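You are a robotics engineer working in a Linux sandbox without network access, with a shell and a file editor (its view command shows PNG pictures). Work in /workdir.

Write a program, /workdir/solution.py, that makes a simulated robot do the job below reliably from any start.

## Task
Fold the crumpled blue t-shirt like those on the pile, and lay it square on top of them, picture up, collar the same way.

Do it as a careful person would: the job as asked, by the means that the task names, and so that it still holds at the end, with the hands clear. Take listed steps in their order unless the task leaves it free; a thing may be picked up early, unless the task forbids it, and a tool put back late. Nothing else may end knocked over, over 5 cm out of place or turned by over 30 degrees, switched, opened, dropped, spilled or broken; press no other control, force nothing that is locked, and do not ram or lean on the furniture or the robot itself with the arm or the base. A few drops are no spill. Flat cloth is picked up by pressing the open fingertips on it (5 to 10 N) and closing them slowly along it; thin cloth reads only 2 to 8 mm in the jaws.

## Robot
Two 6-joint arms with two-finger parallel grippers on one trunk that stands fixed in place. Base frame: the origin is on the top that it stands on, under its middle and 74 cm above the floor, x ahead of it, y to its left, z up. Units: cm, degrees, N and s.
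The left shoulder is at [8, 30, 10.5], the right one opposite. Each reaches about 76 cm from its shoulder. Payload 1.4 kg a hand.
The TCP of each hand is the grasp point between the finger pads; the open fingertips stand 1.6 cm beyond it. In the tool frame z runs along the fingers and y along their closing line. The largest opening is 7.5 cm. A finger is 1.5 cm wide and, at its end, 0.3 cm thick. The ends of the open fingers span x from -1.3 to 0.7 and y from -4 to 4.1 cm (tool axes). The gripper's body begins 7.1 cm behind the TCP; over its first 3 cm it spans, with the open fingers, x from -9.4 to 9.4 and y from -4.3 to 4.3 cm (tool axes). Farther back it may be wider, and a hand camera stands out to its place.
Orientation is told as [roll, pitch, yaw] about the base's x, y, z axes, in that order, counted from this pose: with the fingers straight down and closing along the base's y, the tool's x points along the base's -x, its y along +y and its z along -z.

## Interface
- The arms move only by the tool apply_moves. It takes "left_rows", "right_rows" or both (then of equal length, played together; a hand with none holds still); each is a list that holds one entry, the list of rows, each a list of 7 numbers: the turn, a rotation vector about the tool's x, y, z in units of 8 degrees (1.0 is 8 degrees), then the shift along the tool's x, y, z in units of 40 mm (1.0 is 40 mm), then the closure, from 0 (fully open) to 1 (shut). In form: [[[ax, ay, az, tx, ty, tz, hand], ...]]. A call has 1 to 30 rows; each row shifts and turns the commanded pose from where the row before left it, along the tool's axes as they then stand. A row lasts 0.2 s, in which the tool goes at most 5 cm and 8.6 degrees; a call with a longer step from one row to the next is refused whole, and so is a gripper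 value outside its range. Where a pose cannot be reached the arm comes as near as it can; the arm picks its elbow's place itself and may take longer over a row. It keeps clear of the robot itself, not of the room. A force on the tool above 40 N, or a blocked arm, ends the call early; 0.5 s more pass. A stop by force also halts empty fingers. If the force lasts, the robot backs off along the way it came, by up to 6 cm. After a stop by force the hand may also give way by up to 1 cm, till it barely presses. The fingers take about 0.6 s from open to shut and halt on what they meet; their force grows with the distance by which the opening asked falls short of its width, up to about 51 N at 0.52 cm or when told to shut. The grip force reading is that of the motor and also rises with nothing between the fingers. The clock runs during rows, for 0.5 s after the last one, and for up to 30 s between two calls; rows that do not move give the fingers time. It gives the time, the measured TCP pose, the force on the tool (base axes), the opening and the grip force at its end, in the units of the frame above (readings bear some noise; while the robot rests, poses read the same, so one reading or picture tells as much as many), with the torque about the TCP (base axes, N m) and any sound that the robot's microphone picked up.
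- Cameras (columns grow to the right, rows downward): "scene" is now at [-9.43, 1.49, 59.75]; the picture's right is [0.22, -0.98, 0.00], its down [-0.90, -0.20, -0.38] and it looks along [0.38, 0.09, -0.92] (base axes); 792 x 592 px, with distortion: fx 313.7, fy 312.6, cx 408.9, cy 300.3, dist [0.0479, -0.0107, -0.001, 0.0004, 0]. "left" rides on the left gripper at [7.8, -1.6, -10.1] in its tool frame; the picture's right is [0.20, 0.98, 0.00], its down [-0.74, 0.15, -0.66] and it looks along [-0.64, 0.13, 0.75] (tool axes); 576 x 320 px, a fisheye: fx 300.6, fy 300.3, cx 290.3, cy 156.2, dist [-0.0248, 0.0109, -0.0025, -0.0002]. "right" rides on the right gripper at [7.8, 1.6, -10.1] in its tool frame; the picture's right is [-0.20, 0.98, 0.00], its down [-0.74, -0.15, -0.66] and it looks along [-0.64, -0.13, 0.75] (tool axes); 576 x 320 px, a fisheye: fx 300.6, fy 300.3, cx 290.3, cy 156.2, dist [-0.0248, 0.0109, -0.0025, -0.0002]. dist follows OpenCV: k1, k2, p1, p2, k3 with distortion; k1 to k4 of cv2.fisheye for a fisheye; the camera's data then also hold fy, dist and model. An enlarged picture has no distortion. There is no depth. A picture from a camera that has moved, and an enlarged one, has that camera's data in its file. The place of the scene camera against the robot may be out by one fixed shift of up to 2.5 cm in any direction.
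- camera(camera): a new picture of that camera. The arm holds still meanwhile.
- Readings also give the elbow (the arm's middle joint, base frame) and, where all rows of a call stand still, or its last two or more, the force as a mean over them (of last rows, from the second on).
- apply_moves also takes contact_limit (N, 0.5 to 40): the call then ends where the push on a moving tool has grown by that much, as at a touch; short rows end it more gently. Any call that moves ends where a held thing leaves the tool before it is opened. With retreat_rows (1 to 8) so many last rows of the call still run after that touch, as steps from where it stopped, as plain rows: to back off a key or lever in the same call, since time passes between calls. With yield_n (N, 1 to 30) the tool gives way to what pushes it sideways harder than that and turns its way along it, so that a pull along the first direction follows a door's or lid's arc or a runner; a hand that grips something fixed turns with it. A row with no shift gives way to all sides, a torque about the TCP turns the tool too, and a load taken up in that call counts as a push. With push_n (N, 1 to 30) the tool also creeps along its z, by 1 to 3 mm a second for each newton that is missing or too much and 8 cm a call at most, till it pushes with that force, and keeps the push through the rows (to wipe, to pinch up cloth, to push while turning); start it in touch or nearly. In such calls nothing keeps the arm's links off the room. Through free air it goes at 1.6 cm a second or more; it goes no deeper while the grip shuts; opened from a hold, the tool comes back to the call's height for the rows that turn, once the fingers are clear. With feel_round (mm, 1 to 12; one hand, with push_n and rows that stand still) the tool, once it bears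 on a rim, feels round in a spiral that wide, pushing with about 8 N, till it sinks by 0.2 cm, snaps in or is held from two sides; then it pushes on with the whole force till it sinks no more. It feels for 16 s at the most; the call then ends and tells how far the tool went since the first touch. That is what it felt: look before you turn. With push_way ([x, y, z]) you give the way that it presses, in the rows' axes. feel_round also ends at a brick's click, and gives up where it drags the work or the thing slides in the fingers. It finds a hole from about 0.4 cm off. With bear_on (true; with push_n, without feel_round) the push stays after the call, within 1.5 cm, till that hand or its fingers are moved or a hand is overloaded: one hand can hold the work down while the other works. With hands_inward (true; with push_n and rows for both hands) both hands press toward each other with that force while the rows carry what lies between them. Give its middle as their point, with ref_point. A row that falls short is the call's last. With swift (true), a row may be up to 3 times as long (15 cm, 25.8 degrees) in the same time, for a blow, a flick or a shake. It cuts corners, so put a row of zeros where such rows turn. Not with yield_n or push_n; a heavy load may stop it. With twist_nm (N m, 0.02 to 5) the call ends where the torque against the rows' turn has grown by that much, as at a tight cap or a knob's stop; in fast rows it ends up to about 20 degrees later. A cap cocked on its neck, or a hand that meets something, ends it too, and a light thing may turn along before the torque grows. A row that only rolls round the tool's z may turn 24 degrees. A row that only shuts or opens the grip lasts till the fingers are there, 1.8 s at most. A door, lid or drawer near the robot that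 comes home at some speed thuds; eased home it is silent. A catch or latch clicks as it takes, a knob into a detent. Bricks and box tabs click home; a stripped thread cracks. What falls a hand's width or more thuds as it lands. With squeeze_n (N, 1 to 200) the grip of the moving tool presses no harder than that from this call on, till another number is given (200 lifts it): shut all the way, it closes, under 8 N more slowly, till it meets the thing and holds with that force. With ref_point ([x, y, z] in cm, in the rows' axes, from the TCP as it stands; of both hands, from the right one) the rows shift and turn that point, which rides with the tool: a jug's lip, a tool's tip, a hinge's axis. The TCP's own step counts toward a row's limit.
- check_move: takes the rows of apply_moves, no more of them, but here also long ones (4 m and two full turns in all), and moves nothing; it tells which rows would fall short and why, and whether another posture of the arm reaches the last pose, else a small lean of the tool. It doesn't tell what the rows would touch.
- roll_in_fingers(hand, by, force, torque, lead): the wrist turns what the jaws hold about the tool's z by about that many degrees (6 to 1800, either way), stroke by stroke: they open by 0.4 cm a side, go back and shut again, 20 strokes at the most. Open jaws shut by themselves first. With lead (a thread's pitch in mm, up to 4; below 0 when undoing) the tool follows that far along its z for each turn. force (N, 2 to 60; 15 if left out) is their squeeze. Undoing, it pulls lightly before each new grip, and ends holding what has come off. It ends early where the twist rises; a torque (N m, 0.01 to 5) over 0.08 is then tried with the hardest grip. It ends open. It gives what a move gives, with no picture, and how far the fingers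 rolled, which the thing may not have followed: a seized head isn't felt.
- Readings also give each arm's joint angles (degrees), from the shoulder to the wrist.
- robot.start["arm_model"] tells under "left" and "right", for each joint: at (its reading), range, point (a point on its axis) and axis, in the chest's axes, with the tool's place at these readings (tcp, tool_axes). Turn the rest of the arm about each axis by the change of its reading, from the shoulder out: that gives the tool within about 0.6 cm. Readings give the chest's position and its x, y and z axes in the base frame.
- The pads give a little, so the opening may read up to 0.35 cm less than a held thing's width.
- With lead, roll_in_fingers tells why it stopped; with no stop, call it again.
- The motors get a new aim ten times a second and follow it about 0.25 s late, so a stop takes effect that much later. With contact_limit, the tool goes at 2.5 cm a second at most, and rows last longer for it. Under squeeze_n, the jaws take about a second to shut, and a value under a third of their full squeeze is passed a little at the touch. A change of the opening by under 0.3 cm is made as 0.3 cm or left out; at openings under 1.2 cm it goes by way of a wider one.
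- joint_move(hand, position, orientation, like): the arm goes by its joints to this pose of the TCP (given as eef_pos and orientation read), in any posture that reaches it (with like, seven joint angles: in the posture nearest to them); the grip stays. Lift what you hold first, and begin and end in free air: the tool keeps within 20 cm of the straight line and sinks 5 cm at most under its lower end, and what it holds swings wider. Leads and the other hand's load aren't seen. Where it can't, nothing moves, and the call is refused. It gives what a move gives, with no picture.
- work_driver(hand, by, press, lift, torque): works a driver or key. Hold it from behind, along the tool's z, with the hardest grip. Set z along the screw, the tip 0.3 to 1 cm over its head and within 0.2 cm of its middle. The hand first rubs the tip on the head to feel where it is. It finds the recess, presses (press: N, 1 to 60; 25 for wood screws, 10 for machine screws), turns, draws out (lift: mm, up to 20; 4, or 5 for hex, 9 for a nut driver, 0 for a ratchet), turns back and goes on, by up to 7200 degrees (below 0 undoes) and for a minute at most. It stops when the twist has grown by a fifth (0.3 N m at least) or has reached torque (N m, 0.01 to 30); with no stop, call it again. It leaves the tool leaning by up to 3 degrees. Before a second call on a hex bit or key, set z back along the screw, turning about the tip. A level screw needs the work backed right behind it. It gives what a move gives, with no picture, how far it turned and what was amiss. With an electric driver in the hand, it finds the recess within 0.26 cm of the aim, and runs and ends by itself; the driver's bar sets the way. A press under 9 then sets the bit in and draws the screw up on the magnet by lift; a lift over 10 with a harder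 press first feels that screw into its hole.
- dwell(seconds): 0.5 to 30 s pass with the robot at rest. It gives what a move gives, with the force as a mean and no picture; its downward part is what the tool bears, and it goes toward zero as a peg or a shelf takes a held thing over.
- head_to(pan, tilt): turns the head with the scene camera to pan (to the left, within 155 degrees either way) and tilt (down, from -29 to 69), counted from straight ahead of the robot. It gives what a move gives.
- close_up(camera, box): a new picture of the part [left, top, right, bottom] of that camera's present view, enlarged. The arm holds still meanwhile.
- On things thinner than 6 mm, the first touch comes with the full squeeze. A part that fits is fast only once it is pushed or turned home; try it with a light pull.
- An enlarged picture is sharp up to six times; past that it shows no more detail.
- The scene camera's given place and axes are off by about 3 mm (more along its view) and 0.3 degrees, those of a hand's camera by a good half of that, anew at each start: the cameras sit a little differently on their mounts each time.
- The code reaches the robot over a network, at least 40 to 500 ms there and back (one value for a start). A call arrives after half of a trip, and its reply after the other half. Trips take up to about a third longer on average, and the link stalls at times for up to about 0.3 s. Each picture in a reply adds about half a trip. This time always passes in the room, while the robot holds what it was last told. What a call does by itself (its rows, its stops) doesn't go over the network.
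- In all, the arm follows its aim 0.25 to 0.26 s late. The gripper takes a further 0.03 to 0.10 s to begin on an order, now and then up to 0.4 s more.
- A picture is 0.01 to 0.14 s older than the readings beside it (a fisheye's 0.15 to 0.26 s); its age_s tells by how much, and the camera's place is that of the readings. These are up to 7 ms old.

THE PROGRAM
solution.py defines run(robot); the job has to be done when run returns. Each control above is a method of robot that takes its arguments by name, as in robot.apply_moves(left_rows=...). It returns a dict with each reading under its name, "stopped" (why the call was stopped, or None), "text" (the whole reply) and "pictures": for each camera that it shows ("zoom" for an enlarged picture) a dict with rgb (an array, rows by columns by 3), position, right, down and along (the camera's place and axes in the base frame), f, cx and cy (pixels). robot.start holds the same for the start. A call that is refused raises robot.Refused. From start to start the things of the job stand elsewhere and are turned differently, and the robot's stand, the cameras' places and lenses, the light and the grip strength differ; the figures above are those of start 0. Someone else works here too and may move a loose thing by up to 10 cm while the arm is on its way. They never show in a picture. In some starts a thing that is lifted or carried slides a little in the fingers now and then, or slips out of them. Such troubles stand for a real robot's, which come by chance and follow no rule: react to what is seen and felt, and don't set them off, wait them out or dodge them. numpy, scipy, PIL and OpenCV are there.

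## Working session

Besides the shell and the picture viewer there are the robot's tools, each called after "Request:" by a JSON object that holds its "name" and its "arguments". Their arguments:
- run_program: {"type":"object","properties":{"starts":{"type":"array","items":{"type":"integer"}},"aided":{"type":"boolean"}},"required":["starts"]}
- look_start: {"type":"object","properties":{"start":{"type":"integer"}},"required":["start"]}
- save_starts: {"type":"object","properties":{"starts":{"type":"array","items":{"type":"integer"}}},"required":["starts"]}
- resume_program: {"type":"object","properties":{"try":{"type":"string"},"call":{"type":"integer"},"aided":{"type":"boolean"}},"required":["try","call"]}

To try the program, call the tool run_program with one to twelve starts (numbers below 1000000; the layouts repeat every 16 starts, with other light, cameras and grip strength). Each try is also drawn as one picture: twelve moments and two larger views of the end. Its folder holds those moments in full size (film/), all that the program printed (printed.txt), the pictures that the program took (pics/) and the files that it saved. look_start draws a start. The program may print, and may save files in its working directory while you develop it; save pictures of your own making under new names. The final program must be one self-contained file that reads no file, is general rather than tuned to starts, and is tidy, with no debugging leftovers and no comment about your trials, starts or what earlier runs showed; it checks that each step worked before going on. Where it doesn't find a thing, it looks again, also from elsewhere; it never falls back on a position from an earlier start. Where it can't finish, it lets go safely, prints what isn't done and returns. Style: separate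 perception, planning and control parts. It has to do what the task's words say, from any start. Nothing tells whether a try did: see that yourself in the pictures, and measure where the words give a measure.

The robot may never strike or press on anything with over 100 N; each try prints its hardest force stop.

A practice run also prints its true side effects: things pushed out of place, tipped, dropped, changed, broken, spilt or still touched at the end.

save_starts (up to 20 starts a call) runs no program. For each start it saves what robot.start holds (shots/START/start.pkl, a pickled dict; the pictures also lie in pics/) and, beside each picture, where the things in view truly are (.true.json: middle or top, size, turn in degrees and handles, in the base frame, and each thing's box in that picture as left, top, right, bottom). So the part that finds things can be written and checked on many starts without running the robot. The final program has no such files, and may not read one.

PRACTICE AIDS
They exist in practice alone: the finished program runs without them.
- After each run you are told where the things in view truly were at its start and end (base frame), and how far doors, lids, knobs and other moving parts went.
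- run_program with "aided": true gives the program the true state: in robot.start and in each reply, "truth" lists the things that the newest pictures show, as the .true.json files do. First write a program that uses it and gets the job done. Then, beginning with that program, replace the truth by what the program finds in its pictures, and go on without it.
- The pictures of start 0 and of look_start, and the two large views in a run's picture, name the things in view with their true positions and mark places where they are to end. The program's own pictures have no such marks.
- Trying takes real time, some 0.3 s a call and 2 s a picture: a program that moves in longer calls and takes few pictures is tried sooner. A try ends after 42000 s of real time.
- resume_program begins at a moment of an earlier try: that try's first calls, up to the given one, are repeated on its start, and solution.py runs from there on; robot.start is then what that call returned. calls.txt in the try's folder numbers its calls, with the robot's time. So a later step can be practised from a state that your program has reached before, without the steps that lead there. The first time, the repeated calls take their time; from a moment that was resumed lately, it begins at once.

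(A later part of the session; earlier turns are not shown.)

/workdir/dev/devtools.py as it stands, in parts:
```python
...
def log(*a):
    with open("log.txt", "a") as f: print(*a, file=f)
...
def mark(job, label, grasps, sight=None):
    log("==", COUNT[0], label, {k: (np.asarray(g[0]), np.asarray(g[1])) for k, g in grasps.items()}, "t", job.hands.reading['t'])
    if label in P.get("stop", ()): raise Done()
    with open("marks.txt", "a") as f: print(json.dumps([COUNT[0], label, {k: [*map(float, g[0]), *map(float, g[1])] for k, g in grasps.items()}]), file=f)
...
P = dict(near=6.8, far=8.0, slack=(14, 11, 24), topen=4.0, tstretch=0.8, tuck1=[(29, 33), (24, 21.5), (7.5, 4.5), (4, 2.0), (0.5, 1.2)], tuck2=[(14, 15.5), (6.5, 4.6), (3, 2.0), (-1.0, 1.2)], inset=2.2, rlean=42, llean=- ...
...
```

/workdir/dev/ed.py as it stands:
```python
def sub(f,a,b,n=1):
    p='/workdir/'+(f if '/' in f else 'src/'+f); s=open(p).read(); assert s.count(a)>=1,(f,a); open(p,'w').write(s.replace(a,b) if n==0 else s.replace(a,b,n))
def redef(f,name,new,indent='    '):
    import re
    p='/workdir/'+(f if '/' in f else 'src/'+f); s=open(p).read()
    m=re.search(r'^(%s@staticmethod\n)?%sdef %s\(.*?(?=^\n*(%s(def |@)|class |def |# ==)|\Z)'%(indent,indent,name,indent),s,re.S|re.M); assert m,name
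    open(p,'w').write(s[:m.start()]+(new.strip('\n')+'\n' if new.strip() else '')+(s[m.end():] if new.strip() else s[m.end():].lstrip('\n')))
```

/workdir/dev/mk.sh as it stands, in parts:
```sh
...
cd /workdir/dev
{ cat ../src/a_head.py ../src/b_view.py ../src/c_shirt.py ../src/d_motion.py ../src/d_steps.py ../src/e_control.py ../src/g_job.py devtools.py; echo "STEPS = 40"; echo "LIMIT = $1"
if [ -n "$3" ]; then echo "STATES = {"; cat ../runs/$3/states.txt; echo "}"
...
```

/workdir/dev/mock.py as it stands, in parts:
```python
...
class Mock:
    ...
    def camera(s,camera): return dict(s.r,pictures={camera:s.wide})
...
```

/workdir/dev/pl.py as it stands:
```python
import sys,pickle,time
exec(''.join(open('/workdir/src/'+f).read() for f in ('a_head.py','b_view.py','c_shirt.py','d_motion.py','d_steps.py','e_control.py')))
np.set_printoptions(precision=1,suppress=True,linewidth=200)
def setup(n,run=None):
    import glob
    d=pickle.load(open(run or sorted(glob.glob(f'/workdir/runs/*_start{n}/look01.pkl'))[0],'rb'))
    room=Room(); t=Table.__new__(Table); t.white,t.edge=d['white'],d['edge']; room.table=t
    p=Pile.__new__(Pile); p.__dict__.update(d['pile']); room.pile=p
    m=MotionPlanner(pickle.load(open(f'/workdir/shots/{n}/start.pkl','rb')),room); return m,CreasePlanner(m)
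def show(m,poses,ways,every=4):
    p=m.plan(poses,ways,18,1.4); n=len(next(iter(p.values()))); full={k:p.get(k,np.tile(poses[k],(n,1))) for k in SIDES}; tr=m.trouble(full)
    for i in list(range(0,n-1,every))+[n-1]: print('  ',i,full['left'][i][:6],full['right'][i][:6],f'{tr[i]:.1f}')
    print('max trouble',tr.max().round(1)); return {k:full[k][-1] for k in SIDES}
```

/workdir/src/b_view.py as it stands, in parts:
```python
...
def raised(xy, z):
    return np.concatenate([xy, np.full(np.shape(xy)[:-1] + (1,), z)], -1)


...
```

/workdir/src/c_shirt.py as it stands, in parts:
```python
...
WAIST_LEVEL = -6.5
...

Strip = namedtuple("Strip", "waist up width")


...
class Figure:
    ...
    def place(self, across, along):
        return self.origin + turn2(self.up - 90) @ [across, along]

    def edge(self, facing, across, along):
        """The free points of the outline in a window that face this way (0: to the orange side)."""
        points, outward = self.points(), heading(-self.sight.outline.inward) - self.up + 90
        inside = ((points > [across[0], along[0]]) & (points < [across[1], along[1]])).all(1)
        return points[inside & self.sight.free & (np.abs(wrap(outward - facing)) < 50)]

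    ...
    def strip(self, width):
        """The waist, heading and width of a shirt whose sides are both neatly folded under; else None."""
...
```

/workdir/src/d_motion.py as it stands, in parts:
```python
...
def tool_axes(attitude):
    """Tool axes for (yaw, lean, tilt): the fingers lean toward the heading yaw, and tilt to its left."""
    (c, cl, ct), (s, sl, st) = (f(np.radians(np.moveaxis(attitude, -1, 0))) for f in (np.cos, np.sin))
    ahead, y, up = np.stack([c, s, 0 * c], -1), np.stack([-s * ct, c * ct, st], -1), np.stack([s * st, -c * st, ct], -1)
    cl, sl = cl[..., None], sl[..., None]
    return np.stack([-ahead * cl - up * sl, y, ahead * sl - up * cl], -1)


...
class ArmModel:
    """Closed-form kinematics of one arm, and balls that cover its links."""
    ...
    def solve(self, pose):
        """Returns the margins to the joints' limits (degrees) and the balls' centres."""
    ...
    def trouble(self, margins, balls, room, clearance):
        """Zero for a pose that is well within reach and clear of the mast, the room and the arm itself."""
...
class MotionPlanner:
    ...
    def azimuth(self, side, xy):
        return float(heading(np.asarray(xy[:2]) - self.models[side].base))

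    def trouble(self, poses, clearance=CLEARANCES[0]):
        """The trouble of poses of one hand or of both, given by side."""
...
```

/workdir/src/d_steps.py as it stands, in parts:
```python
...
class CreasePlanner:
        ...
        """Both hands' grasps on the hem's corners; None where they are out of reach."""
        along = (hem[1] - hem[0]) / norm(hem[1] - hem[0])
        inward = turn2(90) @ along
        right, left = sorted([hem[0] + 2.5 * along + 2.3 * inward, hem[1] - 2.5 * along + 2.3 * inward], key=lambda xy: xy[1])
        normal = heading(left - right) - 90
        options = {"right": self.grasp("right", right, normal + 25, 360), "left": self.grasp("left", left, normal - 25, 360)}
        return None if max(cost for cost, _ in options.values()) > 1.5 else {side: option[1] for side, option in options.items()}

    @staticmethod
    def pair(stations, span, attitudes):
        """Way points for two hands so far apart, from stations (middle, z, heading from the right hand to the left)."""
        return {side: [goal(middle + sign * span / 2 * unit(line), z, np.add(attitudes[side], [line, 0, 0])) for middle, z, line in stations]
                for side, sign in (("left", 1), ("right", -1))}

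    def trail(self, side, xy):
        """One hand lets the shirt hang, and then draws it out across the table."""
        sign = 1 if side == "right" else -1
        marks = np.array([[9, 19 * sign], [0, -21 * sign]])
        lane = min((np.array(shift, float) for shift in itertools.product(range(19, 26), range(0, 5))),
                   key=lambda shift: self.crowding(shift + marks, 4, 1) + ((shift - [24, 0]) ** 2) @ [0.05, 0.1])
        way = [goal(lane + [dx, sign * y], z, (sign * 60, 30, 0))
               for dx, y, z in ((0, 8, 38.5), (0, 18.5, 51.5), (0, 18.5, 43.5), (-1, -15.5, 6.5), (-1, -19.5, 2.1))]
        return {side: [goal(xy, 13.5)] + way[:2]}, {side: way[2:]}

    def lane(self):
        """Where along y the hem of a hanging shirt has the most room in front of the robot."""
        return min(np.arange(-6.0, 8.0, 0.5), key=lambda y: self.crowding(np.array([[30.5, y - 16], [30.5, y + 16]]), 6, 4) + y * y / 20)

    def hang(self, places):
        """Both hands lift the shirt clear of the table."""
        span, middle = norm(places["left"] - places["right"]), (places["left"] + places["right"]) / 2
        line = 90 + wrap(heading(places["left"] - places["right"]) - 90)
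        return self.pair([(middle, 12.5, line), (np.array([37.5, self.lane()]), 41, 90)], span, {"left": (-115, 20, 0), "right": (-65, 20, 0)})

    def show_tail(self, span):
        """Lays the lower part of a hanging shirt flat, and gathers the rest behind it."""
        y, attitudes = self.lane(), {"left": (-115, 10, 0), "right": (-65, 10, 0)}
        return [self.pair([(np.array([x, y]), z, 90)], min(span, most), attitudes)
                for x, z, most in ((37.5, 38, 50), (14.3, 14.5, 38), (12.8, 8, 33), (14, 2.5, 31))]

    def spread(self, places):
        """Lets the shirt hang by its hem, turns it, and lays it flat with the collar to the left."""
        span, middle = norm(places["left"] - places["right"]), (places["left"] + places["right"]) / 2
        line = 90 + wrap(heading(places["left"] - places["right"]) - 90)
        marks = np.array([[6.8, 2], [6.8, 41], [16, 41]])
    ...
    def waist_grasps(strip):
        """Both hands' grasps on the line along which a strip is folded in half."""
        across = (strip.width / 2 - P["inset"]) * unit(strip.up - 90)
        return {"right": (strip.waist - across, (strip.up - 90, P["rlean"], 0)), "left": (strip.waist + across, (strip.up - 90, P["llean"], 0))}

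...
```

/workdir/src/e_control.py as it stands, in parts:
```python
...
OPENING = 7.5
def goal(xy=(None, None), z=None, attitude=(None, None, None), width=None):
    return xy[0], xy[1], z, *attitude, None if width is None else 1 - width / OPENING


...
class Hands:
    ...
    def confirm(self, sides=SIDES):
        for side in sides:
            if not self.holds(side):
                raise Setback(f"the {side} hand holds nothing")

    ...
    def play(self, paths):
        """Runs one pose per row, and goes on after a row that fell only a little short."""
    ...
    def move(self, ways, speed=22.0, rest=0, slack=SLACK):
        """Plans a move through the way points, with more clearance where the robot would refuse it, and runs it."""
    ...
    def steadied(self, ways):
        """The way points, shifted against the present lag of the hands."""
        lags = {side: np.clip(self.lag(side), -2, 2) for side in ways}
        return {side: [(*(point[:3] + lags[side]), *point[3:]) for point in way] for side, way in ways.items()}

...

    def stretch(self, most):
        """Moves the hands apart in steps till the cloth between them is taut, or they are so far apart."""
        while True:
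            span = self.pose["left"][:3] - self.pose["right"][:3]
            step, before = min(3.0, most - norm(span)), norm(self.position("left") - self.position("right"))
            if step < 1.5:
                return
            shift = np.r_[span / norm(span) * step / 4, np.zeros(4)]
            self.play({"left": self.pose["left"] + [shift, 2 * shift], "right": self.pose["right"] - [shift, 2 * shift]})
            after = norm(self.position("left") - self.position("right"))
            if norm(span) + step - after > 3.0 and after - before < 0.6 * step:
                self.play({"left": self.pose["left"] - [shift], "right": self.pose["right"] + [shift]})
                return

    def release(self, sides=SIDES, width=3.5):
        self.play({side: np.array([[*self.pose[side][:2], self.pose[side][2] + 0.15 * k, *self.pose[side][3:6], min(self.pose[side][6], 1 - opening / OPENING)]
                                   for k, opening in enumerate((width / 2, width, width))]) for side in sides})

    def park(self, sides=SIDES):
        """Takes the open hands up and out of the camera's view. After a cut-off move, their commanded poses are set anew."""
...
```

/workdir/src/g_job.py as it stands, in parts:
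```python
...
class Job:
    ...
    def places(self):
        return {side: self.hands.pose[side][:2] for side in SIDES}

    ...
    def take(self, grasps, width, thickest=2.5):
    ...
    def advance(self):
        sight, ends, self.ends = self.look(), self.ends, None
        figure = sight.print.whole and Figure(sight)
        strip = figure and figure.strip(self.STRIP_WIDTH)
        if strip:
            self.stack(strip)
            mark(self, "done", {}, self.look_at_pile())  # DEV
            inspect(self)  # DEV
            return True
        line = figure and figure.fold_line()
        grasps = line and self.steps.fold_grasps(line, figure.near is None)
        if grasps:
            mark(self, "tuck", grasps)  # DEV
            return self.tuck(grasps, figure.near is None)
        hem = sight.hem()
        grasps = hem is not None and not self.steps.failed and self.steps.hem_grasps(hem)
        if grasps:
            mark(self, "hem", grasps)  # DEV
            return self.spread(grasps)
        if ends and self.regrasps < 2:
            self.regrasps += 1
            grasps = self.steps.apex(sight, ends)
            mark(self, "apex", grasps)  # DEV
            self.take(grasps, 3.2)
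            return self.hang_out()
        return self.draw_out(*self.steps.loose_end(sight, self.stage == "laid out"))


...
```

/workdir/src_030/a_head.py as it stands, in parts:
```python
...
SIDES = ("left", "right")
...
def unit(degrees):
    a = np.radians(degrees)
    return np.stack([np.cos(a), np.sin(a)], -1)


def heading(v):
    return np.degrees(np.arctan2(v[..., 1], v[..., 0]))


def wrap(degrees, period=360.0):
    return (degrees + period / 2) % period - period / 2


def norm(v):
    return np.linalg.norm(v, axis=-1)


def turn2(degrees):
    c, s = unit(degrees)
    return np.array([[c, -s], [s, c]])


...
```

View /workdir/pics/r.png

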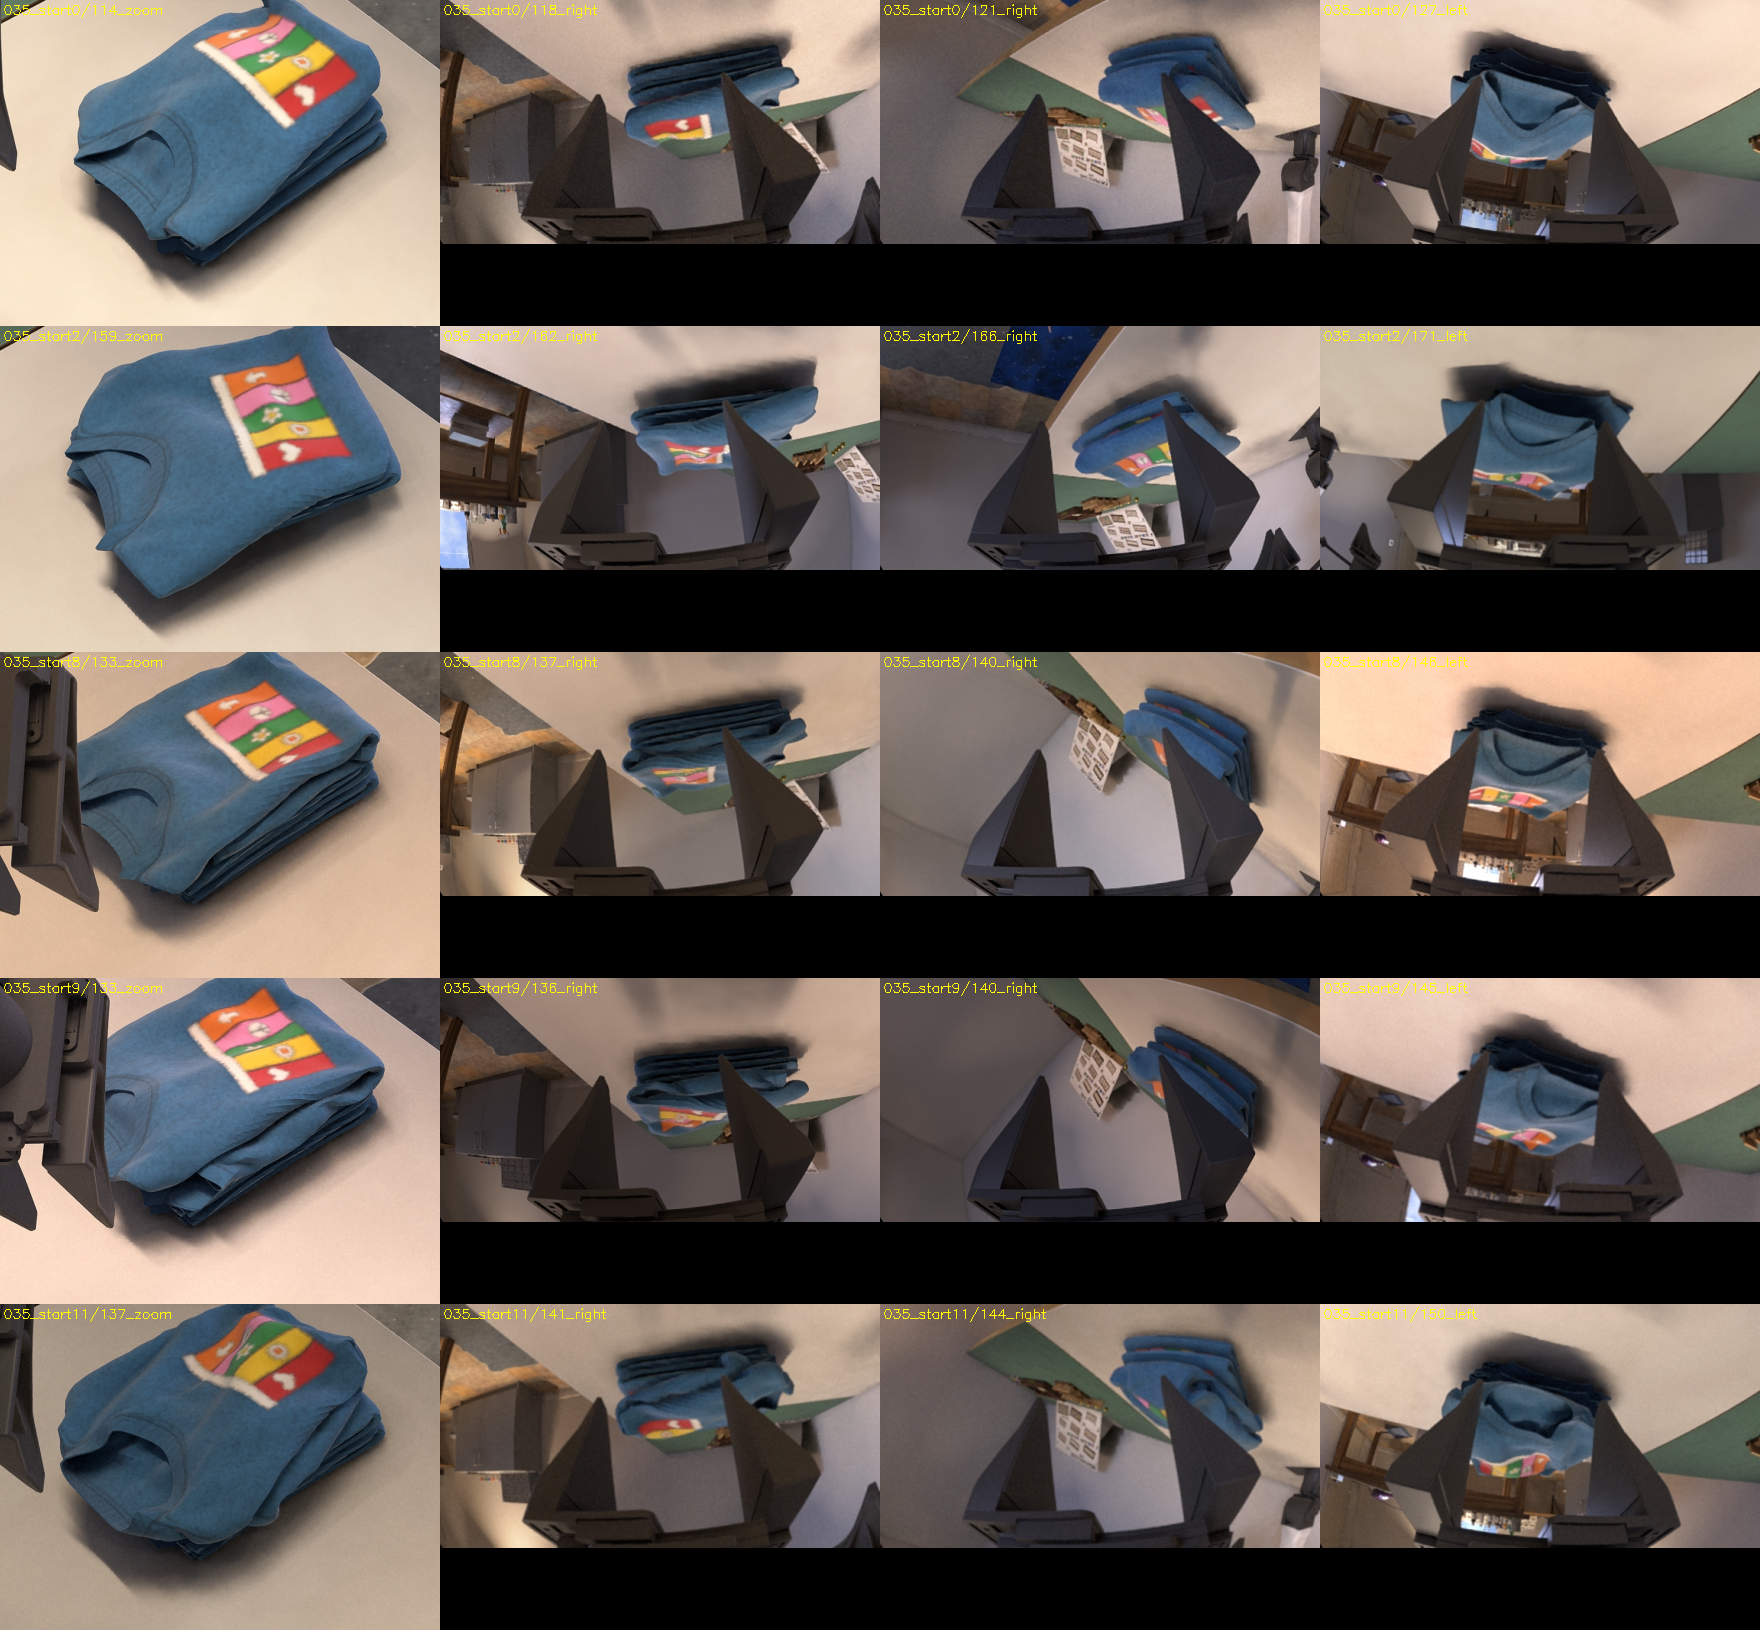

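```bash
cd /workdir && cat > /tmp/flap.py <<'E'
import glob,re,numpy as np
np.set_printoptions(precision=1,suppress=True,linewidth=200)
for r in sorted(glob.glob('/workdir/runs/035_start*'),key=lambda r:[int(x) for x in re.findall(r'\d+',r)]):
    L=open(r+'/log.txt').read().split('\n')
    for a,b in zip(L,L[1:]):
        if a.startswith('[stack>move') and 'H[' in b:
            v=np.array(re.findall(r'-?\d+\.\d+',b.split('open')[0]),float).reshape(-1,3)
            l,rr=[np.array(x.split(),float) for x in re.findall(r'\| [lr] \[([^\]]*)\]',a)]; ws=re.findall(r' w(\d+\.\d+)',a)
            u=(l-rr)[:2]; sp=np.linalg.norm(u); u/=sp; R=np.array([[u[0],u[1],0],[-u[1],u[0],0],[0,0,1]]); q=(v-(l+rr)/2)@R.T
            print(r[-7:],f'span {sp:.1f} z {l[2]:.0f}',ws,'H',q[0],q[1],'S',q[2],q[3],'N',q[4])
E
python3 /tmp/flap.py
cat > /tmp/gap.py <<'E'
exec(open('/workdir/dev/pl.py').read())
m,c=setup(5)
def gap(l,r):
    a,b=m.models['left'].solve(np.array(l,float))[1],m.models['right'].solve(np.array(r,float))[1]
    g=norm(a[:,None]-b)-ArmModel.RADII[:,None]-ArmModel.RADII; o=np.dstack(np.unravel_index(np.argsort(g.ravel())[:4],g.shape))[0]
    print([(int(i),int(j),round(g[i,j],1)) for i,j in o])
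gap([38.3,19.4,24,32,-1,-31],[26.9,16.1,23.9,22,54,-4]); gap([39.4,22.1,24.3,35,2,-29],[28.1,18.1,24.3,25,55,-4]); gap([37.6,17.8,23.8,28,1,-28],[26,14.9,23.7,21,52,-4])
E
python3 /tmp/gap.py; grep -h -E "CHECK|audit" runs/035*/log.txt | cut -c1-220 | head -30
```

```text
_start0 span 11.2 z 21 ['0.35', '0.61'] H [ -4.3  -2.2 -18.4] [ -0.8  -5.8 -15.9] S [  0.9   1.6 -15.7] [ -0.   -3.2 -14.6] N [ -1.9   4.  -20.2]
_start0 span 11.5 z 26 ['0.35', '0.54'] H [ -3.   -1.1 -18.4] [  0.2  -5.3 -15.8] S [  1.4   1.2 -15.8] [  0.3  -3.1 -14.1] N [ -1.3   3.6 -19.8]
_start0 span 11.7 z 8 ['0.35', '0.54'] H [-5.1 14.6 -3.1] [-0.1  9.1 -2.9] S [-0.8 14.6 -2. ] [-1.  10.6 -3.1] N [-2.8 19.3 -3.3]
_start0 span 13.6 z 9 ['2.98', '3.04'] H [-5.1 19.9 -3.8] [-0.2 14.5 -3.5] S [-0.8 19.9 -2.8] [-1.1 15.8 -3.6] N [-2.7 24.5 -3.9]
_start2 span 14.0 z 21 ['0.53', '0.46'] H [ -2.8  -4.1 -16.9] [  5.7  -1.9 -19.1] S [ -1.7  -1.  -15.7] [ -0.   -2.9 -17.1] N [ -0.    0.5 -20.8]
_start2 span 13.9 z 26 ['0.53', '0.43'] H [ -1.4  -3.2 -18.4] [  8.3  -2.8 -18.6] S [ -0.2  -1.5 -16.6] [ -0.4  -2.5 -18.4] N [  0.2  -0.2 -21.6]
_start2 span 13.8 z 8 ['0.53', '0.43'] H [-3.9 11.4 -2.4] [ 8.7 14.4 -4.1] S [-0.4 12.8 -2.9] [-2.  13.3 -2.1] N [-1.6 19.  -3.9]
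_start2 span 16.2 z 8 ['3.04', '3.04'] H [-3.5 16.8 -2.8] [ 9.3 19.5 -4.6] S [ 0.1 18.2 -3.4] [-1.4 18.8 -2.6] N [-1.  24.3 -4.4]
_start5 span 12.1 z 21 ['0.6', '0.5'] H [ -3.4  -2.3 -18.7] [  6.   -4.1 -19.1] S [  0.6  -0.2 -13.7] [ -0.6  -2.5 -15.5] N [  2.5   2.8 -20.4]
_start5 span 11.8 z 23 ['0.6', '0.5'] H [ -3.5  -1.6 -18.7] [  7.7  -2.8 -19.5] S [  0.3  -0.7 -14.2] [ -1.   -2.  -15.6] N [  2.1   2.4 -20.6]
_start5 span 12.9 z 24 ['0.6', '0.5'] H [ -3.6  -2.  -18.8] [  8.6  -2.7 -19.4] S [  0.2  -0.6 -14.4] [ -1.1  -1.9 -15.7] N [  2.6   0.9 -20.6]
_start8 span 11.8 z 21 ['0.51', '0.62'] H [ -5.4  -2.5 -18.2] [  6.6  -2.8 -18.4] S [ -2.2  -1.1 -11.3] [  3.9  -1.6 -14.4] N [ -0.3   2.2 -20.5]
_start8 span 12.4 z 26 ['0.51', '0.62'] H [ -1.9  -2.7 -18.9] [  9.3  -2.2 -17.5] S [ -2.4  -1.4 -12.6] [  4.2  -2.1 -14.1] N [  0.7   0.7 -20.6]
_start8 span 12.4 z 8 ['0.51', '0.62'] H [-3.4 14.4 -3.1] [11.9 12.9 -6.2] S [-2.3 12.7 -1.8] [ 3.7 12.  -3.4] N [-0.5 18.9 -3.7]
_start8 span 12.9 z 9 ['3.0', '3.02'] H [-3.4 19.7 -3.5] [11.9 18.1 -6.6] S [-2.3 18.  -2.1] [ 3.8 17.3 -3.8] N [-0.4 24.2 -4. ]
_start9 span 13.0 z 21 ['0.38', '0.5'] H [ -4.7  -1.7 -18.3] [  8.8  -1.7 -19.8] S [  0.5  -2.4 -15.4] [ -0.5  -0.5 -15.3] N [  0.8   3.6 -21.1]
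_start9 span 13.3 z 26 ['0.36', '0.48'] H [ -3.8  -1.5 -19.4] [  9.6  -4.3 -19.4] S [ -0.2  -3.4 -16.1] [ -0.   -0.9 -15.8] N [  1.    0.2 -21.9]
_start9 span 13.8 z 8 ['0.36', '0.48'] H [-6.1 15.1 -2.8] [ 9.9 12.7 -6.7] S [ 1.1 14.2 -3.1] [ 0.1 13.7 -2. ] N [ 0.5 19.1 -3.8]
_start9 span 14.2 z 8 ['2.96', '2.98'] H [-5.8 20.7 -3.3] [10.  17.8 -7.4] S [ 1.5 19.5 -3.5] [ 0.5 19.1 -2.6] N [ 1.4 24.  -4.3]
start11 span 12.2 z 21 ['0.42', '0.36'] H [ -6.9  -1.8 -18.8] [  0.6  -3.5 -17.2] S [  1.7   0.5 -17.9] [ -1.7   1.3 -15.2] N [ -2.8   6.3 -20.8]
start11 span 12.9 z 26 ['0.42', '0.34'] H [ -7.5  -0.1 -17.8] [  0.6  -3.4 -17.1] S [  1.7  -0.6 -18. ] [ -1.9   2.  -14.2] N [ -4.    6.3 -20. ]
start11 span 12.7 z 8 ['0.42', '0.34'] H [-7.5 15.3 -2.4] [ 1.6 13.2 -2.9] S [ 3.3 15.7 -3.7] [-1.4 14.1 -3.3] N [-2.  21.3 -2.6]
start11 span 12.9 z 9 ['3.02', '2.94'] H [-7.4 20.6 -3. ] [ 1.8 18.7 -3.2] S [ 3.4 20.9 -4.1] [-1.3 19.3 -3.7] N [-1.9 26.6 -3.5]
start15 span 12.3 z 21 ['0.6', '0.4'] H [ -3.1  -1.5 -18.5] [  5.6  -1.1 -18.3] S [ -2.4   1.6 -13. ] [  0.9  -1.2 -14. ] N [ -0.2   4.5 -20.2]
start15 span 13.3 z 23 ['0.6', '0.4'] H [ -3.   -1.3 -18.5] [  6.6   0.  -18.2] S [ -1.8   1.1 -13.8] [  1.3  -0.9 -13.9] N [ -0.    4.7 -20.3]
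[(10, 4, np.float64(2.6)), (10, 8, np.float64(3.9)), (15, 6, np.float64(4.1)), (10, 5, np.float64(4.6))]
[(10, 4, np.float64(2.9)), (15, 6, np.float64(3.4)), (10, 8, np.float64(3.5)), (10, 5, np.float64(3.9))]
[(10, 4, np.float64(2.7)), (10, 8, np.float64(3.3)), (10, 5, np.float64(3.8)), (15, 6, np.float64(4.2))]
   audit trouble 1.4 at row 10 of 29
   CHECK left hand would fall short: row 6, 7 (row 6: the arm would meet the other arm; short by 0.7 cm and 6.0 degrees; another posture of the arm reaches the last pose)
   audit trouble 1.6 at row 11 of 31
   CHECK left hand would fall short: row 6, 7, 8 (row 6: the arm would meet the other arm; short by 0.7 cm and 8.0 degrees; another posture of the arm reaches the last pose)
   audit trouble 1.9 at row 12 of 33
   CHECK left hand would fall short: row 20, 21 (row 20: the arm would meet the other arm; short by 0.8 cm and 1.0 degrees; another posture of the arm reaches the last pose)
   CHECK left hand would fall short: row 22 (row 22: the arm would meet the other arm; short by 1.9 cm and 5.0 degrees; another posture of the arm reaches the last pose)
   CHECK left hand would fall short: row 7 (row 7: the arm would meet the other arm; short by 0.3 cm and 5.0 degrees; no clear posture reaches the last pose from here; it does with the tool turned by [-5.0, 13.0, 5.0] de
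   CHECK left hand would fall short: row 2 (row 2: the arm would meet the other arm; short by 0.4 cm and 3.0 degrees; another posture of the arm reaches the last pose)
   CHECK left hand would fall short: row 2, 3, 4, 5 (row 2: the arm would meet the other arm; short by 0.4 cm and 1.0 degrees; another posture of the arm reaches the last pose)
   audit trouble 1.0 at row 9 of 29
   CHECK left hand would fall short: row 5, 6 (row 5: the arm would meet the other arm; short by 0.4 cm and 4.0 degrees; another posture of the arm reaches the last pose)
   audit trouble 1.2 at row 10 of 31
```

```bash
cd /workdir && cat > /tmp/r.py <<'E'
exec(open('/workdir/dev/pl.py').read())
def best(m,side,xy,z,point,tau):
    # fingers point toward heading `point` by tau, closing in that vertical plane; lean (about closing axis) free
    out=[]
    for yaw,t in ((point-90,tau),(point+90,-tau)):
        az=m.azimuth(side,xy); yaw=az+wrap(yaw-az)
        for lean in (0,-15,15,-30,30):
            p=np.r_[xy,z,yaw,lean,t,1]; out.append((float(m.trouble({side:p}))+abs(lean)/300,round(yaw),lean,t))
    b=min(out); return f"{b[0]:.1f}@{b[1]},{b[2]}"
for n in (0,4,8):
    m,c=setup(n); pile=m.room.pile; u,v=pile.axes.T
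    print('layout',n,pile.centre)
    for tau in (15,25,35,45,55,65):
        print('  pile tau',tau,'R',best(m,'right',pile.centre+4*v-6.5*u,5.5,pile.up-90,tau),'L',best(m,'left',pile.centre+4*v+6.5*u,5.5,pile.up+90,tau),
          '| high R',best(m,'right',pile.centre-9*v-6.5*u,24,pile.up-90,tau),'L',best(m,'left',pile.centre-9*v+6.5*u,24,pile.up+90,tau))
m,c=setup(0)
for x0,y in ((15,5),(17,8),(17,2),(19,8),(17,12)):
  for tau in (25,35,45,55):
    print('table',x0,y,'tau',tau,'R',best(m,'right',np.array([x0-2.,y]),0,0,tau),best(m,'right',np.array([x0+2.,y]),18,0,tau),'L',best(m,'left',np.array([x0+19.,y]),0,180,tau))
E
python3 /tmp/r.py; grep -n "" runs/035_start5/calls.txt | sed -n 84,100p | cut -c1-120
```

```text
layout 0 [43.  21.4]
  pile tau 15 R 0.1@-44,-30 L 0.1@-44,15 | high R 748.2@-44,0 L 98.9@136,-30
  pile tau 25 R 0.0@-44,0 L 0.1@-44,30 | high R 250.2@-44,0 L 174.0@136,-30
  pile tau 35 R 0.0@-44,0 L 0.1@-44,30 | high R 13.5@136,15 L 241.2@136,-30
  pile tau 45 R 0.0@-44,0 L 0.8@136,-30 | high R 0.0@-44,0 L 340.0@136,-30
  pile tau 55 R 0.0@-44,0 L 23.8@136,-30 | high R 0.0@-44,0 L 470.3@136,-30
  pile tau 65 R 0.0@-44,0 L 80.7@136,-30 | high R 0.0@-44,0 L 638.2@136,-30
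layout 4 [46.5 25.2]
  pile tau 15 R 159.1@-45,-30 L 0.1@-45,15 | high R 1415.8@-45,0 L 166.1@135,-30
  pile tau 25 R 4.0@135,30 L 0.1@-45,30 | high R 675.9@-45,0 L 293.1@135,-30
  pile tau 35 R 0.0@-45,0 L 0.3@135,-30 | high R 193.8@135,15 L 460.1@135,-30
  pile tau 45 R 0.0@-45,0 L 25.1@135,-30 | high R 3.2@135,15 L 656.9@135,-30
  pile tau 55 R 0.0@-45,0 L 98.5@135,-30 | high R 0.0@-45,0 L 875.2@135,-30
  pile tau 65 R 0.0@-45,0 L 241.2@135,-30 | high R 0.0@-45,0 L 1106.5@135,-30
layout 8 [53.5 32.3]
  pile tau 15 R 1525.8@-44,-15 L 0.1@136,-30 | high R 3620.0@136,0 L 739.0@136,-30
  pile tau 25 R 752.1@136,30 L 26.4@136,-30 | high R 2332.5@-44,15 L 1103.8@136,-30
  pile tau 35 R 260.8@136,30 L 164.9@136,-30 | high R 1307.0@-44,15 L 1502.3@136,-30
  pile tau 45 R 32.7@136,30 L 371.9@136,-30 | high R 580.8@-44,15 L 1912.5@136,-30
  pile tau 55 R 0.0@-44,0 L 643.5@136,-30 | high R 158.0@-44,15 L 2310.6@136,-30
  pile tau 65 R 0.0@-44,0 L 943.8@136,-30 | high R 4.4@-44,15 L 2667.8@136,-30
table 15 5 tau 25 R 0.1@90,-15 0.1@90,15 L 0.1@-90,15
table 15 5 tau 35 R 2.4@90,0 0.1@90,15 L 7.0@-90,15
table 15 5 tau 45 R 17.8@90,0 0.1@90,15 L 37.4@-90,30
table 15 5 tau 55 R 54.6@90,0 0.1@90,15 L 128.7@-90,30
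table 17 8 tau 25 R 0.0@90,0 0.1@90,15 L 2.3@-90,15
table 17 8 tau 35 R 0.0@90,0 0.1@90,15 L 14.1@-90,30
table 17 8 tau 45 R 1.7@90,15 0.1@90,15 L 54.5@-90,30
table 17 8 tau 55 R 22.8@90,15 0.1@90,15 L 196.1@-90,30
table 17 2 tau 25 R 0.1@90,-15 0.1@90,15 L 0.1@-90,15
table 17 2 tau 35 R 1.1@90,-15 0.1@90,15 L 0.1@-90,30
table 17 2 tau 45 R 10.8@90,-15 0.0@90,0 L 33.3@-90,30
table 17 2 tau 55 R 41.7@90,0 0.0@90,0 L 200.3@-90,30
table 19 8 tau 25 R 0.0@90,0 0.1@90,15 L 2.1@-90,15
table 19 8 tau 35 R 0.0@90,0 0.1@90,15 L 15.9@-90,30
table 19 8 tau 45 R 0.6@90,0 0.1@90,15 L 88.8@-90,30
table 19 8 tau 55 R 10.5@90,15 0.1@90,15 L 269.5@90,-30
table 17 12 tau 25 R 0.0@90,0 0.1@90,15 L 2.3@-90,15
table 17 12 tau 35 R 0.0@90,0 0.1@90,15 L 14.1@-90,30
table 17 12 tau 45 R 1.7@90,15 0.1@90,15 L 59.3@-90,30
table 17 12 tau 55 R 13.8@90,15 0.1@90,15 L 190.8@-90,30
84:84 139.7 s check_move
85:85 142.9 s apply_moves
86:86 144.3 s apply_moves
87:87 144.7 s check_move
88:88 149.1 s apply_moves
89:89 149.1 s close_up
90:90 149.5 s close_up
91:91 150.2 s check_move
92:92 153.1 s apply_moves
93:93 153.2 s check_move
94:94 155.8 s apply_moves
95:95 156.2 s check_move
96:96 159.4 s apply_moves
97:97 160.5 s check_move
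98:98 162.5 s apply_moves
99:99 163.3 s apply_moves
100:100 164.7 s apply_moves
```

```bash
cd /workdir && cp -r src src_035 && cat > /tmp/e.py <<'E'
exec(open('/workdir/dev/ed.py').read())
sub('c_shirt.py','Strip = namedtuple("Strip", "waist up width")','Strip = namedtuple("Strip", "waist up width")\nPacket = namedtuple("Packet", "centre up size")')
s=open('/workdir/src/c_shirt.py').read()
s+='''
    def packet(self, size):
        """The middle, heading and size of a shirt that is folded neatly to about this size; else None."""
        near, far = (self.edge(facing, across, (WAIST_LEVEL + 1, 11)) for facing, across in ((180, (-12.5, -5)), (0, (5, 13))))
        fold = self.edge(-90, (-6, 6), (WAIST_LEVEL - 4, WAIST_LEVEL + 4))
        if min(len(near), len(far), len(fold)) < 30:
            return None
        askew = np.arctan(np.mean([np.polyfit(side[:, 1], side[:, 0], 1)[0] for side in (near, far)]))
        self.up -= np.degrees(askew)
        near, far, fold = (points @ turn2(np.degrees(askew)).T for points in (near, far, fold))
        points = self.points()
        low, high = np.array([np.median(near[:, 0]), np.median(fold[:, 1])]), np.array([np.median(far[:, 0]), points[:, 1].max()])
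        sticking_out = np.r_[low - points.min(0), points.max(0) - high].max()
        log("   packet", low, high, sticking_out, self.up)  # DEV
        high[0] -= 0.5
        if np.abs(high - low - size).max() > 3.5 or sticking_out > 2.5:
            return None
        return Packet(self.place(*(low + high) / 2), self.up, high - low)
'''
open('/workdir/src/c_shirt.py','w').write(s)
redef('d_steps.py','stack','''
    def halve(self, places):
        """Lifts a strip by its waist and rolls it over its hem, which stays on the table, till the lower half lies underneath."""
        span, middle = norm(places["left"] - places["right"]), (places["left"] + places["right"]) / 2
        line = heading(places["left"] - places["right"])
        ways = [self.pair([(middle + s * unit(line + 90), z, line)], span + P["stretch"], {"left": (0, P["llean"], tilt), "right": (0, P["rlean"], tilt)})
                for s, z, tilt in P["roll"]]
        return {side: [way[side][0] for way in ways] for side in SIDES}

    @staticmethod
    def clamp_attitude(side, up, slant):
        """A hand at one side of a packet, closing across it, with the fingers slanted toward its middle."""
        return (up - 180, 15 if side == "left" else 0, slant if side == "right" else -slant)

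    def clamps(self, packet):
        """Where the hands meet the packet's sides, near its open end."""
        axes = turn2(packet.up - 90)
        return {side: (packet.centre + axes @ [sign * packet.size[0] / 2, P["along"]], self.clamp_attitude(side, packet.up, P["slant"][side]))
                for side, sign in (("left", 1), ("right", -1))}

    def stack(self, places, packet):
        """Lifts a packet by its open end, and lays it on the pile from the fold on."""
        pile = self.room.pile
        up = packet.up + wrap(pile.up - packet.up)
        held = {side: (xy - packet.centre) @ turn2(packet.up - 90) * [P["widen"], 1] for side, xy in places.items()}

        def station(centre, up, z, slants):
            return {side: goal(centre + turn2(up - 90) @ held[side], z, self.clamp_attitude(side, up, slant)) for side, slant in zip(SIDES, slants)}

        stations = [station(packet.centre + s * unit(packet.up), packet.up, z, slants) for s, z, slants in P["lift"]]
        stations += [station(pile.centre + s * unit(up), up, pile.height + z, slants) for s, z, slants in P["lay"]]
        count = len(P["lift"])
        return [{side: [stop[side] for stop in part] for side in SIDES} for part in (stations[:count], stations[count:count + 1], stations[count + 1:])]
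''')
sub('e_control.py','''    def stretch(self, most):''','''    @staticmethod
    def on_lower_tip(tip, attitude, width):
        """The pose at which the lower fingertip of a slanted hand is at this place."""
        closing = tool_axes(np.asarray(attitude, float))[:, 1]
        return np.r_[tip + closing * np.sign(closing[2]) * width / 2, attitude, 1 - width / OPENING]

    def clamp(self, edges):
        """Slides the lower finger of each hand along the table and under an edge, side -> (xy, attitude), and closes on it."""
        inward = raised(edges["left"][0] - edges["right"][0], 0.0)
        inward = {"left": -inward / norm(inward), "right": inward / norm(inward)}
        tips = {side: raised(xy, -0.45 - 0.013 * norm(xy - self.planner.models[side].base)) for side, (xy, _) in edges.items()}

        def pose(side, ahead, rise, width):
            return self.on_lower_tip(tips[side] + ahead * inward[side] + [0, 0, rise], edges[side][1], width)

        self.move({side: [pose(side, -1.8, rise, P["clamp"][side][0][2]) for rise in (9.5, 3.0)] for side in SIDES})
        paths = {side: np.array([pose(side, *step) for step in P["clamp"][side]]) for side in SIDES}
        self.play({side: np.vstack([np.linspace(self.pose[side], path[0], 4)[1:-1], path]) for side, path in paths.items()})

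    def unclamp(self):
        """Opens the slanted hands and draws them out sideways."""
        outward = self.pose["left"][:3] - self.pose["right"][:3]
        paths = {}
        for side, sign in (("left", 1), ("right", -1)):
            tip, away = self.pose[side][:3], sign * outward / norm(outward)
            paths[side] = np.array([self.on_lower_tip(tip + s * away + [0, 0, rise], self.pose[side][3:6], width) for s, rise, width in P["unclamp"][side]])
        self.play(paths)

    def stretch(self, most):''')
redef('g_job.py','stack','''
    def halve(self, strip):
        grasps = self.steps.waist_grasps(strip)
        mark(self, "strip", grasps)  # DEV
        self.take(grasps, P["open"])
        way = self.steps.halve({side: xy for side, (xy, _) in grasps.items()})
        self.hands.move({side: way[side][:1] for side in SIDES}, speed=12, slack=P["slack"])
        snap(self)  # DEV
        self.hands.confirm()
        self.hands.move({side: way[side][1:] for side in SIDES}, speed=P["vroll"], slack=P["slack"])
        snap(self)  # DEV
        self.hands.release(width=P["release"])
        away = -P["away"] * unit(strip.up)
        self.hands.move({side: [goal(xy + away, self.hands.pose[side][2] + 1)] for side, xy in self.places().items()}, speed=10)
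        self.hands.park()

    def stack(self, packet):
        edges = self.steps.clamps(packet)
        mark(self, "packet", edges)  # DEV
        self.hands.clamp(edges)
        snap(self)  # DEV
        self.hands.confirm()
        lift, carry, lay = self.steps.stack(self.places(), packet)
        self.hands.move(lift, speed=12, rest=2)
        snap(self)  # DEV
        self.hands.confirm()
        self.hands.move(carry, speed=P["vcarry"], rest=3)
        snap(self)  # DEV
        self.hands.confirm()
        self.hands.move(self.hands.steadied(lay), speed=P["vlay"])
        snap(self)  # DEV
        self.hands.unclamp()
        self.hands.park()
''')
sub('g_job.py','''        strip = figure and figure.strip(self.STRIP_WIDTH)
        if strip:
            self.stack(strip)
''','''        strip = figure and figure.strip(self.STRIP_WIDTH)
        if strip:
            return self.halve(strip)
        packet = figure and figure.near is None and figure.packet(self.room.pile.size)
        if packet:
            self.stack(packet)
''')
E
python3 /tmp/e.py; cat > dev/x.py <<'E'
P.update(stop=("loose", "hem", "apex", "tuck"), vroll=10, away=4,
  roll=[(9, 13.5, 0), (1, 13, 0), (-8, 8, 5), (-14, 3.5, 15), (-17, 2.5, 15)],
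  along=5.0, slant=dict(left=22, right=45), widen=1.04,
  clamp=dict(right=[(-1.8, 1.2, 5), (-1.8, 0.3, 5), (-1.6, 0, 5), (-0.6, 0, 5), (0.4, 0, 5), (1.4, 0, 5), (2.2, 0, 5), (2.4, 0, 4), (2.6, 0, 3), (2.8, 0.1, 2), (2.9, 0.2, 1), (3, 0.3, 0), (3, 0.3, 0)],
             left=[(-1.8, 1.2, 6.5), (-1.8, 0.3, 6.5), (-1.6, 0, 6.5), (-1.0, 0, 6.5), (-0.5, 0, 6.5), (0, 0, 6.2), (0.6, 0, 5.3), (1.2, 0, 4.3), (1.8, 0, 3.2), (2.4, 0.1, 2.1), (2.8, 0.2, 1), (3.2, 0.3, 0), (3.2, 0.3, 0)]),
  unclamp=dict(right=[(0, 0, 1.5), (0, 0, 3), (0.5, 0, 4), (2, 0, 4), (3.5, 0.2, 4), (5, 1, 4)], left=[(0.7, 0, 1.5), (1.5, 0, 3), (2.5, 0, 4), (3.5, 0.5, 4), (4.5, 1.5, 4), (5, 3, 4)]),
  lift=[(-3, 10, (15, 45)), (-8, 22, (5, 45))], lay=[(-13, 18.5, (-10, 55)), (-11.5, 14.5, (0, 50)), (-3.5, 5.5, (15, 50)), (0, 1.5, (20, 50))])
def snap(job):
    job.hands.robot.camera(camera="right"); job.hands.robot.camera(camera="left"); job.hands.robot.camera(camera="scene")
E
cat > /tmp/r.py <<'E'
exec(open('/workdir/dev/pl.py').read())
import re
exec(re.search(r'^P = dict.*$',open('/workdir/dev/devtools.py').read(),re.M).group(0)); exec(open('/workdir/dev/x.py').read())
for n in (5,0,8):
    m,c=setup(n); print('=====',n)
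    st=Strip(np.array([26.,3.5]),90.,16.5); g=c.waist_grasps(st)
    poses={k:np.r_[g[k][0],0,g[k][1],1] for k in SIDES}
    if n==5: poses=show(m,poses,c.halve({k:g[k][0] for k in SIDES}),4)
    pk=Packet(np.array([26.,-3.]),90.,np.array([17.,22.5])); e=c.clamps(pk); print(e)
    poses={k:np.r_[e[k][0]+(3 if k=='right' else -3)*unit(0),0,e[k][1],1] for k in SIDES}; print('trouble',m.trouble(poses))
    for w in c.stack({k:poses[k][:2] for k in SIDES},pk): poses=show(m,poses,w,8)
E
python3 /tmp/r.py
```

```text
===== 5
   0 [32.1  4.1  0.9  0.1 -9.7 -0.1] [19.9  4.1  0.9  0.1 42.   0. ] 0.0
   4 [32.4 11.2 11.6  1.  -4.8 -6. ] [19.6 11.2 11.6  1.1 40.3  4.7] 0.0
   8 [32.5  1.4 11.3  1.6 -2.7 -7.7] [19.6  1.4 11.3  1.4 41.9  1.7] 0.0
   12 [ 32.5  -9.    4.6 -14.4   3.5  -2.9] [19.6 -9.   4.6  5.7 57.2 14.9] 0.0
   16 [ 32.5 -12.6   2.8 -28.5  24.5   7.1] [ 19.6 -12.6   2.8   8.2  58.9  16.4] 0.1
   18 [ 32.5 -13.5   2.5 -27.8  27.   14.3] [ 19.6 -13.5   2.5   8.7  57.4  12.8] 0.1
max trouble 0.7
{'left': (array([34.5,  2. ]), (-90.0, 15, -22)), 'right': (array([17.5,  2. ]), (-90.0, 0, 45))}
trouble 426.89435957223134
   0 [ 31.5   2.    0.1 -90.   15.  -21.9] [ 20.5   2.    0.1 -88.6  -1.   45. ] 377.0
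   8 [ 31.7  -0.9   9.8 -89.6  15.9 -14.3] [ 20.3  -0.9   9.8 -64.3 -20.2  44. ] 0.0
   13 [ 31.7  -6.   22.  -87.   27.9   3.5] [ 20.3  -6.   22.  -70.  -20.5  43.5] 0.0
max trouble 377.0
   0 [ 32.4  -5.2  22.  -85.9  27.7   3.6] [ 21.   -5.4  22.  -69.3 -19.9  43.8] 0.0
   8 [ 49.5  15.7  22.5 -59.   28.   10. ] [ 40.6   9.6  22.5 -51.7  -5.7  51.3] 0.0
   12 [ 56.1  23.8  22.7 -47.8  30.4  17.6] [ 48.3  15.5  22.7 -44.6  -0.   54.9] 0.0
max trouble 0.0
   0 [ 55.9  24.   21.9 -47.2  30.1  15.6] [ 48.   15.7  21.9 -44.5  -0.   53.8] 0.0
   8 [ 46.7  32.7   5.7 -41.9  17.3 -19.8] [ 38.8  24.4   5.7 -43.5   0.   50. ] 0.0
max trouble 0.0
===== 0
{'left': (array([34.5,  2. ]), (-90.0, 15, -22)), 'right': (array([17.5,  2. ]), (-90.0, 0, 45))}
trouble 427.32635639269307
   0 [ 31.5   2.    0.1 -90.   15.  -21.9] [ 20.5   2.    0.1 -88.6  -1.   45. ] 377.0
   8 [ 31.7  -1.   10.  -89.6  15.9 -14.2] [ 20.3  -1.   10.  -64.2 -19.4  43.9] 0.0
   13 [ 31.7  -6.   22.  -87.6  28.1   3.3] [ 20.3  -6.   22.  -69.1 -19.   43.3] 0.0
max trouble 377.0
   0 [ 32.4  -5.2  22.  -86.3  27.9   3.4] [ 21.   -5.5  22.  -68.4 -18.4  43.6] 0.0
   8 [ 48.5  14.7  22.6 -56.3  26.5   9.8] [ 39.9   8.2  22.6 -50.   -3.9  52.3] 0.0
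   11 [ 52.7  19.9  22.7 -48.2  27.6  13.6] [ 44.8  11.7  22.7 -45.2  -0.1  54.8] 0.0
max trouble 0.0
   0 [ 52.6  20.1  22.  -47.5  27.2  11.7] [ 44.6  11.9  22.  -45.1  -0.1  54.8] 0.0
   8 [ 43.4  29.    5.7 -44.2  16.1 -20. ] [ 35.5  20.8   5.7 -44.4  -0.   50. ] 0.0
max trouble 0.0
===== 8
{'left': (array([34.5,  2. ]), (-90.0, 15, -22)), 'right': (array([17.5,  2. ]), (-90.0, 0, 45))}
trouble 427.3314727602186
   0 [ 31.5   2.    0.1 -90.   15.  -21.9] [ 20.5   2.    0.1 -88.6  -1.   45. ] 377.5
   8 [ 31.7  -0.9   9.8 -89.6  15.9 -14.3] [ 20.3  -0.9   9.8 -64.3 -20.1  44. ] 0.0
   13 [ 31.7  -6.   22.  -87.1  27.9   3.4] [ 20.3  -6.   22.  -70.1 -20.6  43.5] 0.0
max trouble 377.5
   0 [ 32.4  -5.2  22.  -86.1  27.8   3.6] [ 21.   -5.4  22.  -69.5 -20.2  43.8] 0.0
   8 [ 49.7  15.1  22.4 -65.1  30.7   8.9] [ 40.3  10.4  22.4 -57.   -8.2  50.1] 0.0
   15 [ 63.2  30.9  22.7 -43.3  37.1  27.4] [ 55.3  22.7  22.7 -46.5   2.6  67.8] 0.0
max trouble 0.0
   0 [ 63.   31.1  22.  -44.4  37.4  25.7] [ 55.1  22.8  22.  -46.7   2.4  67.4] 0.0
   8 [ 54.2  39.6   6.2 -36.4  33.4 -17.9] [ 46.2  31.4   6.2 -51.7  -8.5  53.4] 0.0
   9 [ 53.9  39.9   5.7 -36.1  34.2 -19.8] [ 45.9  31.7   5.7 -53.4 -10.7  52.8] 0.0
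max trouble 0.0
```

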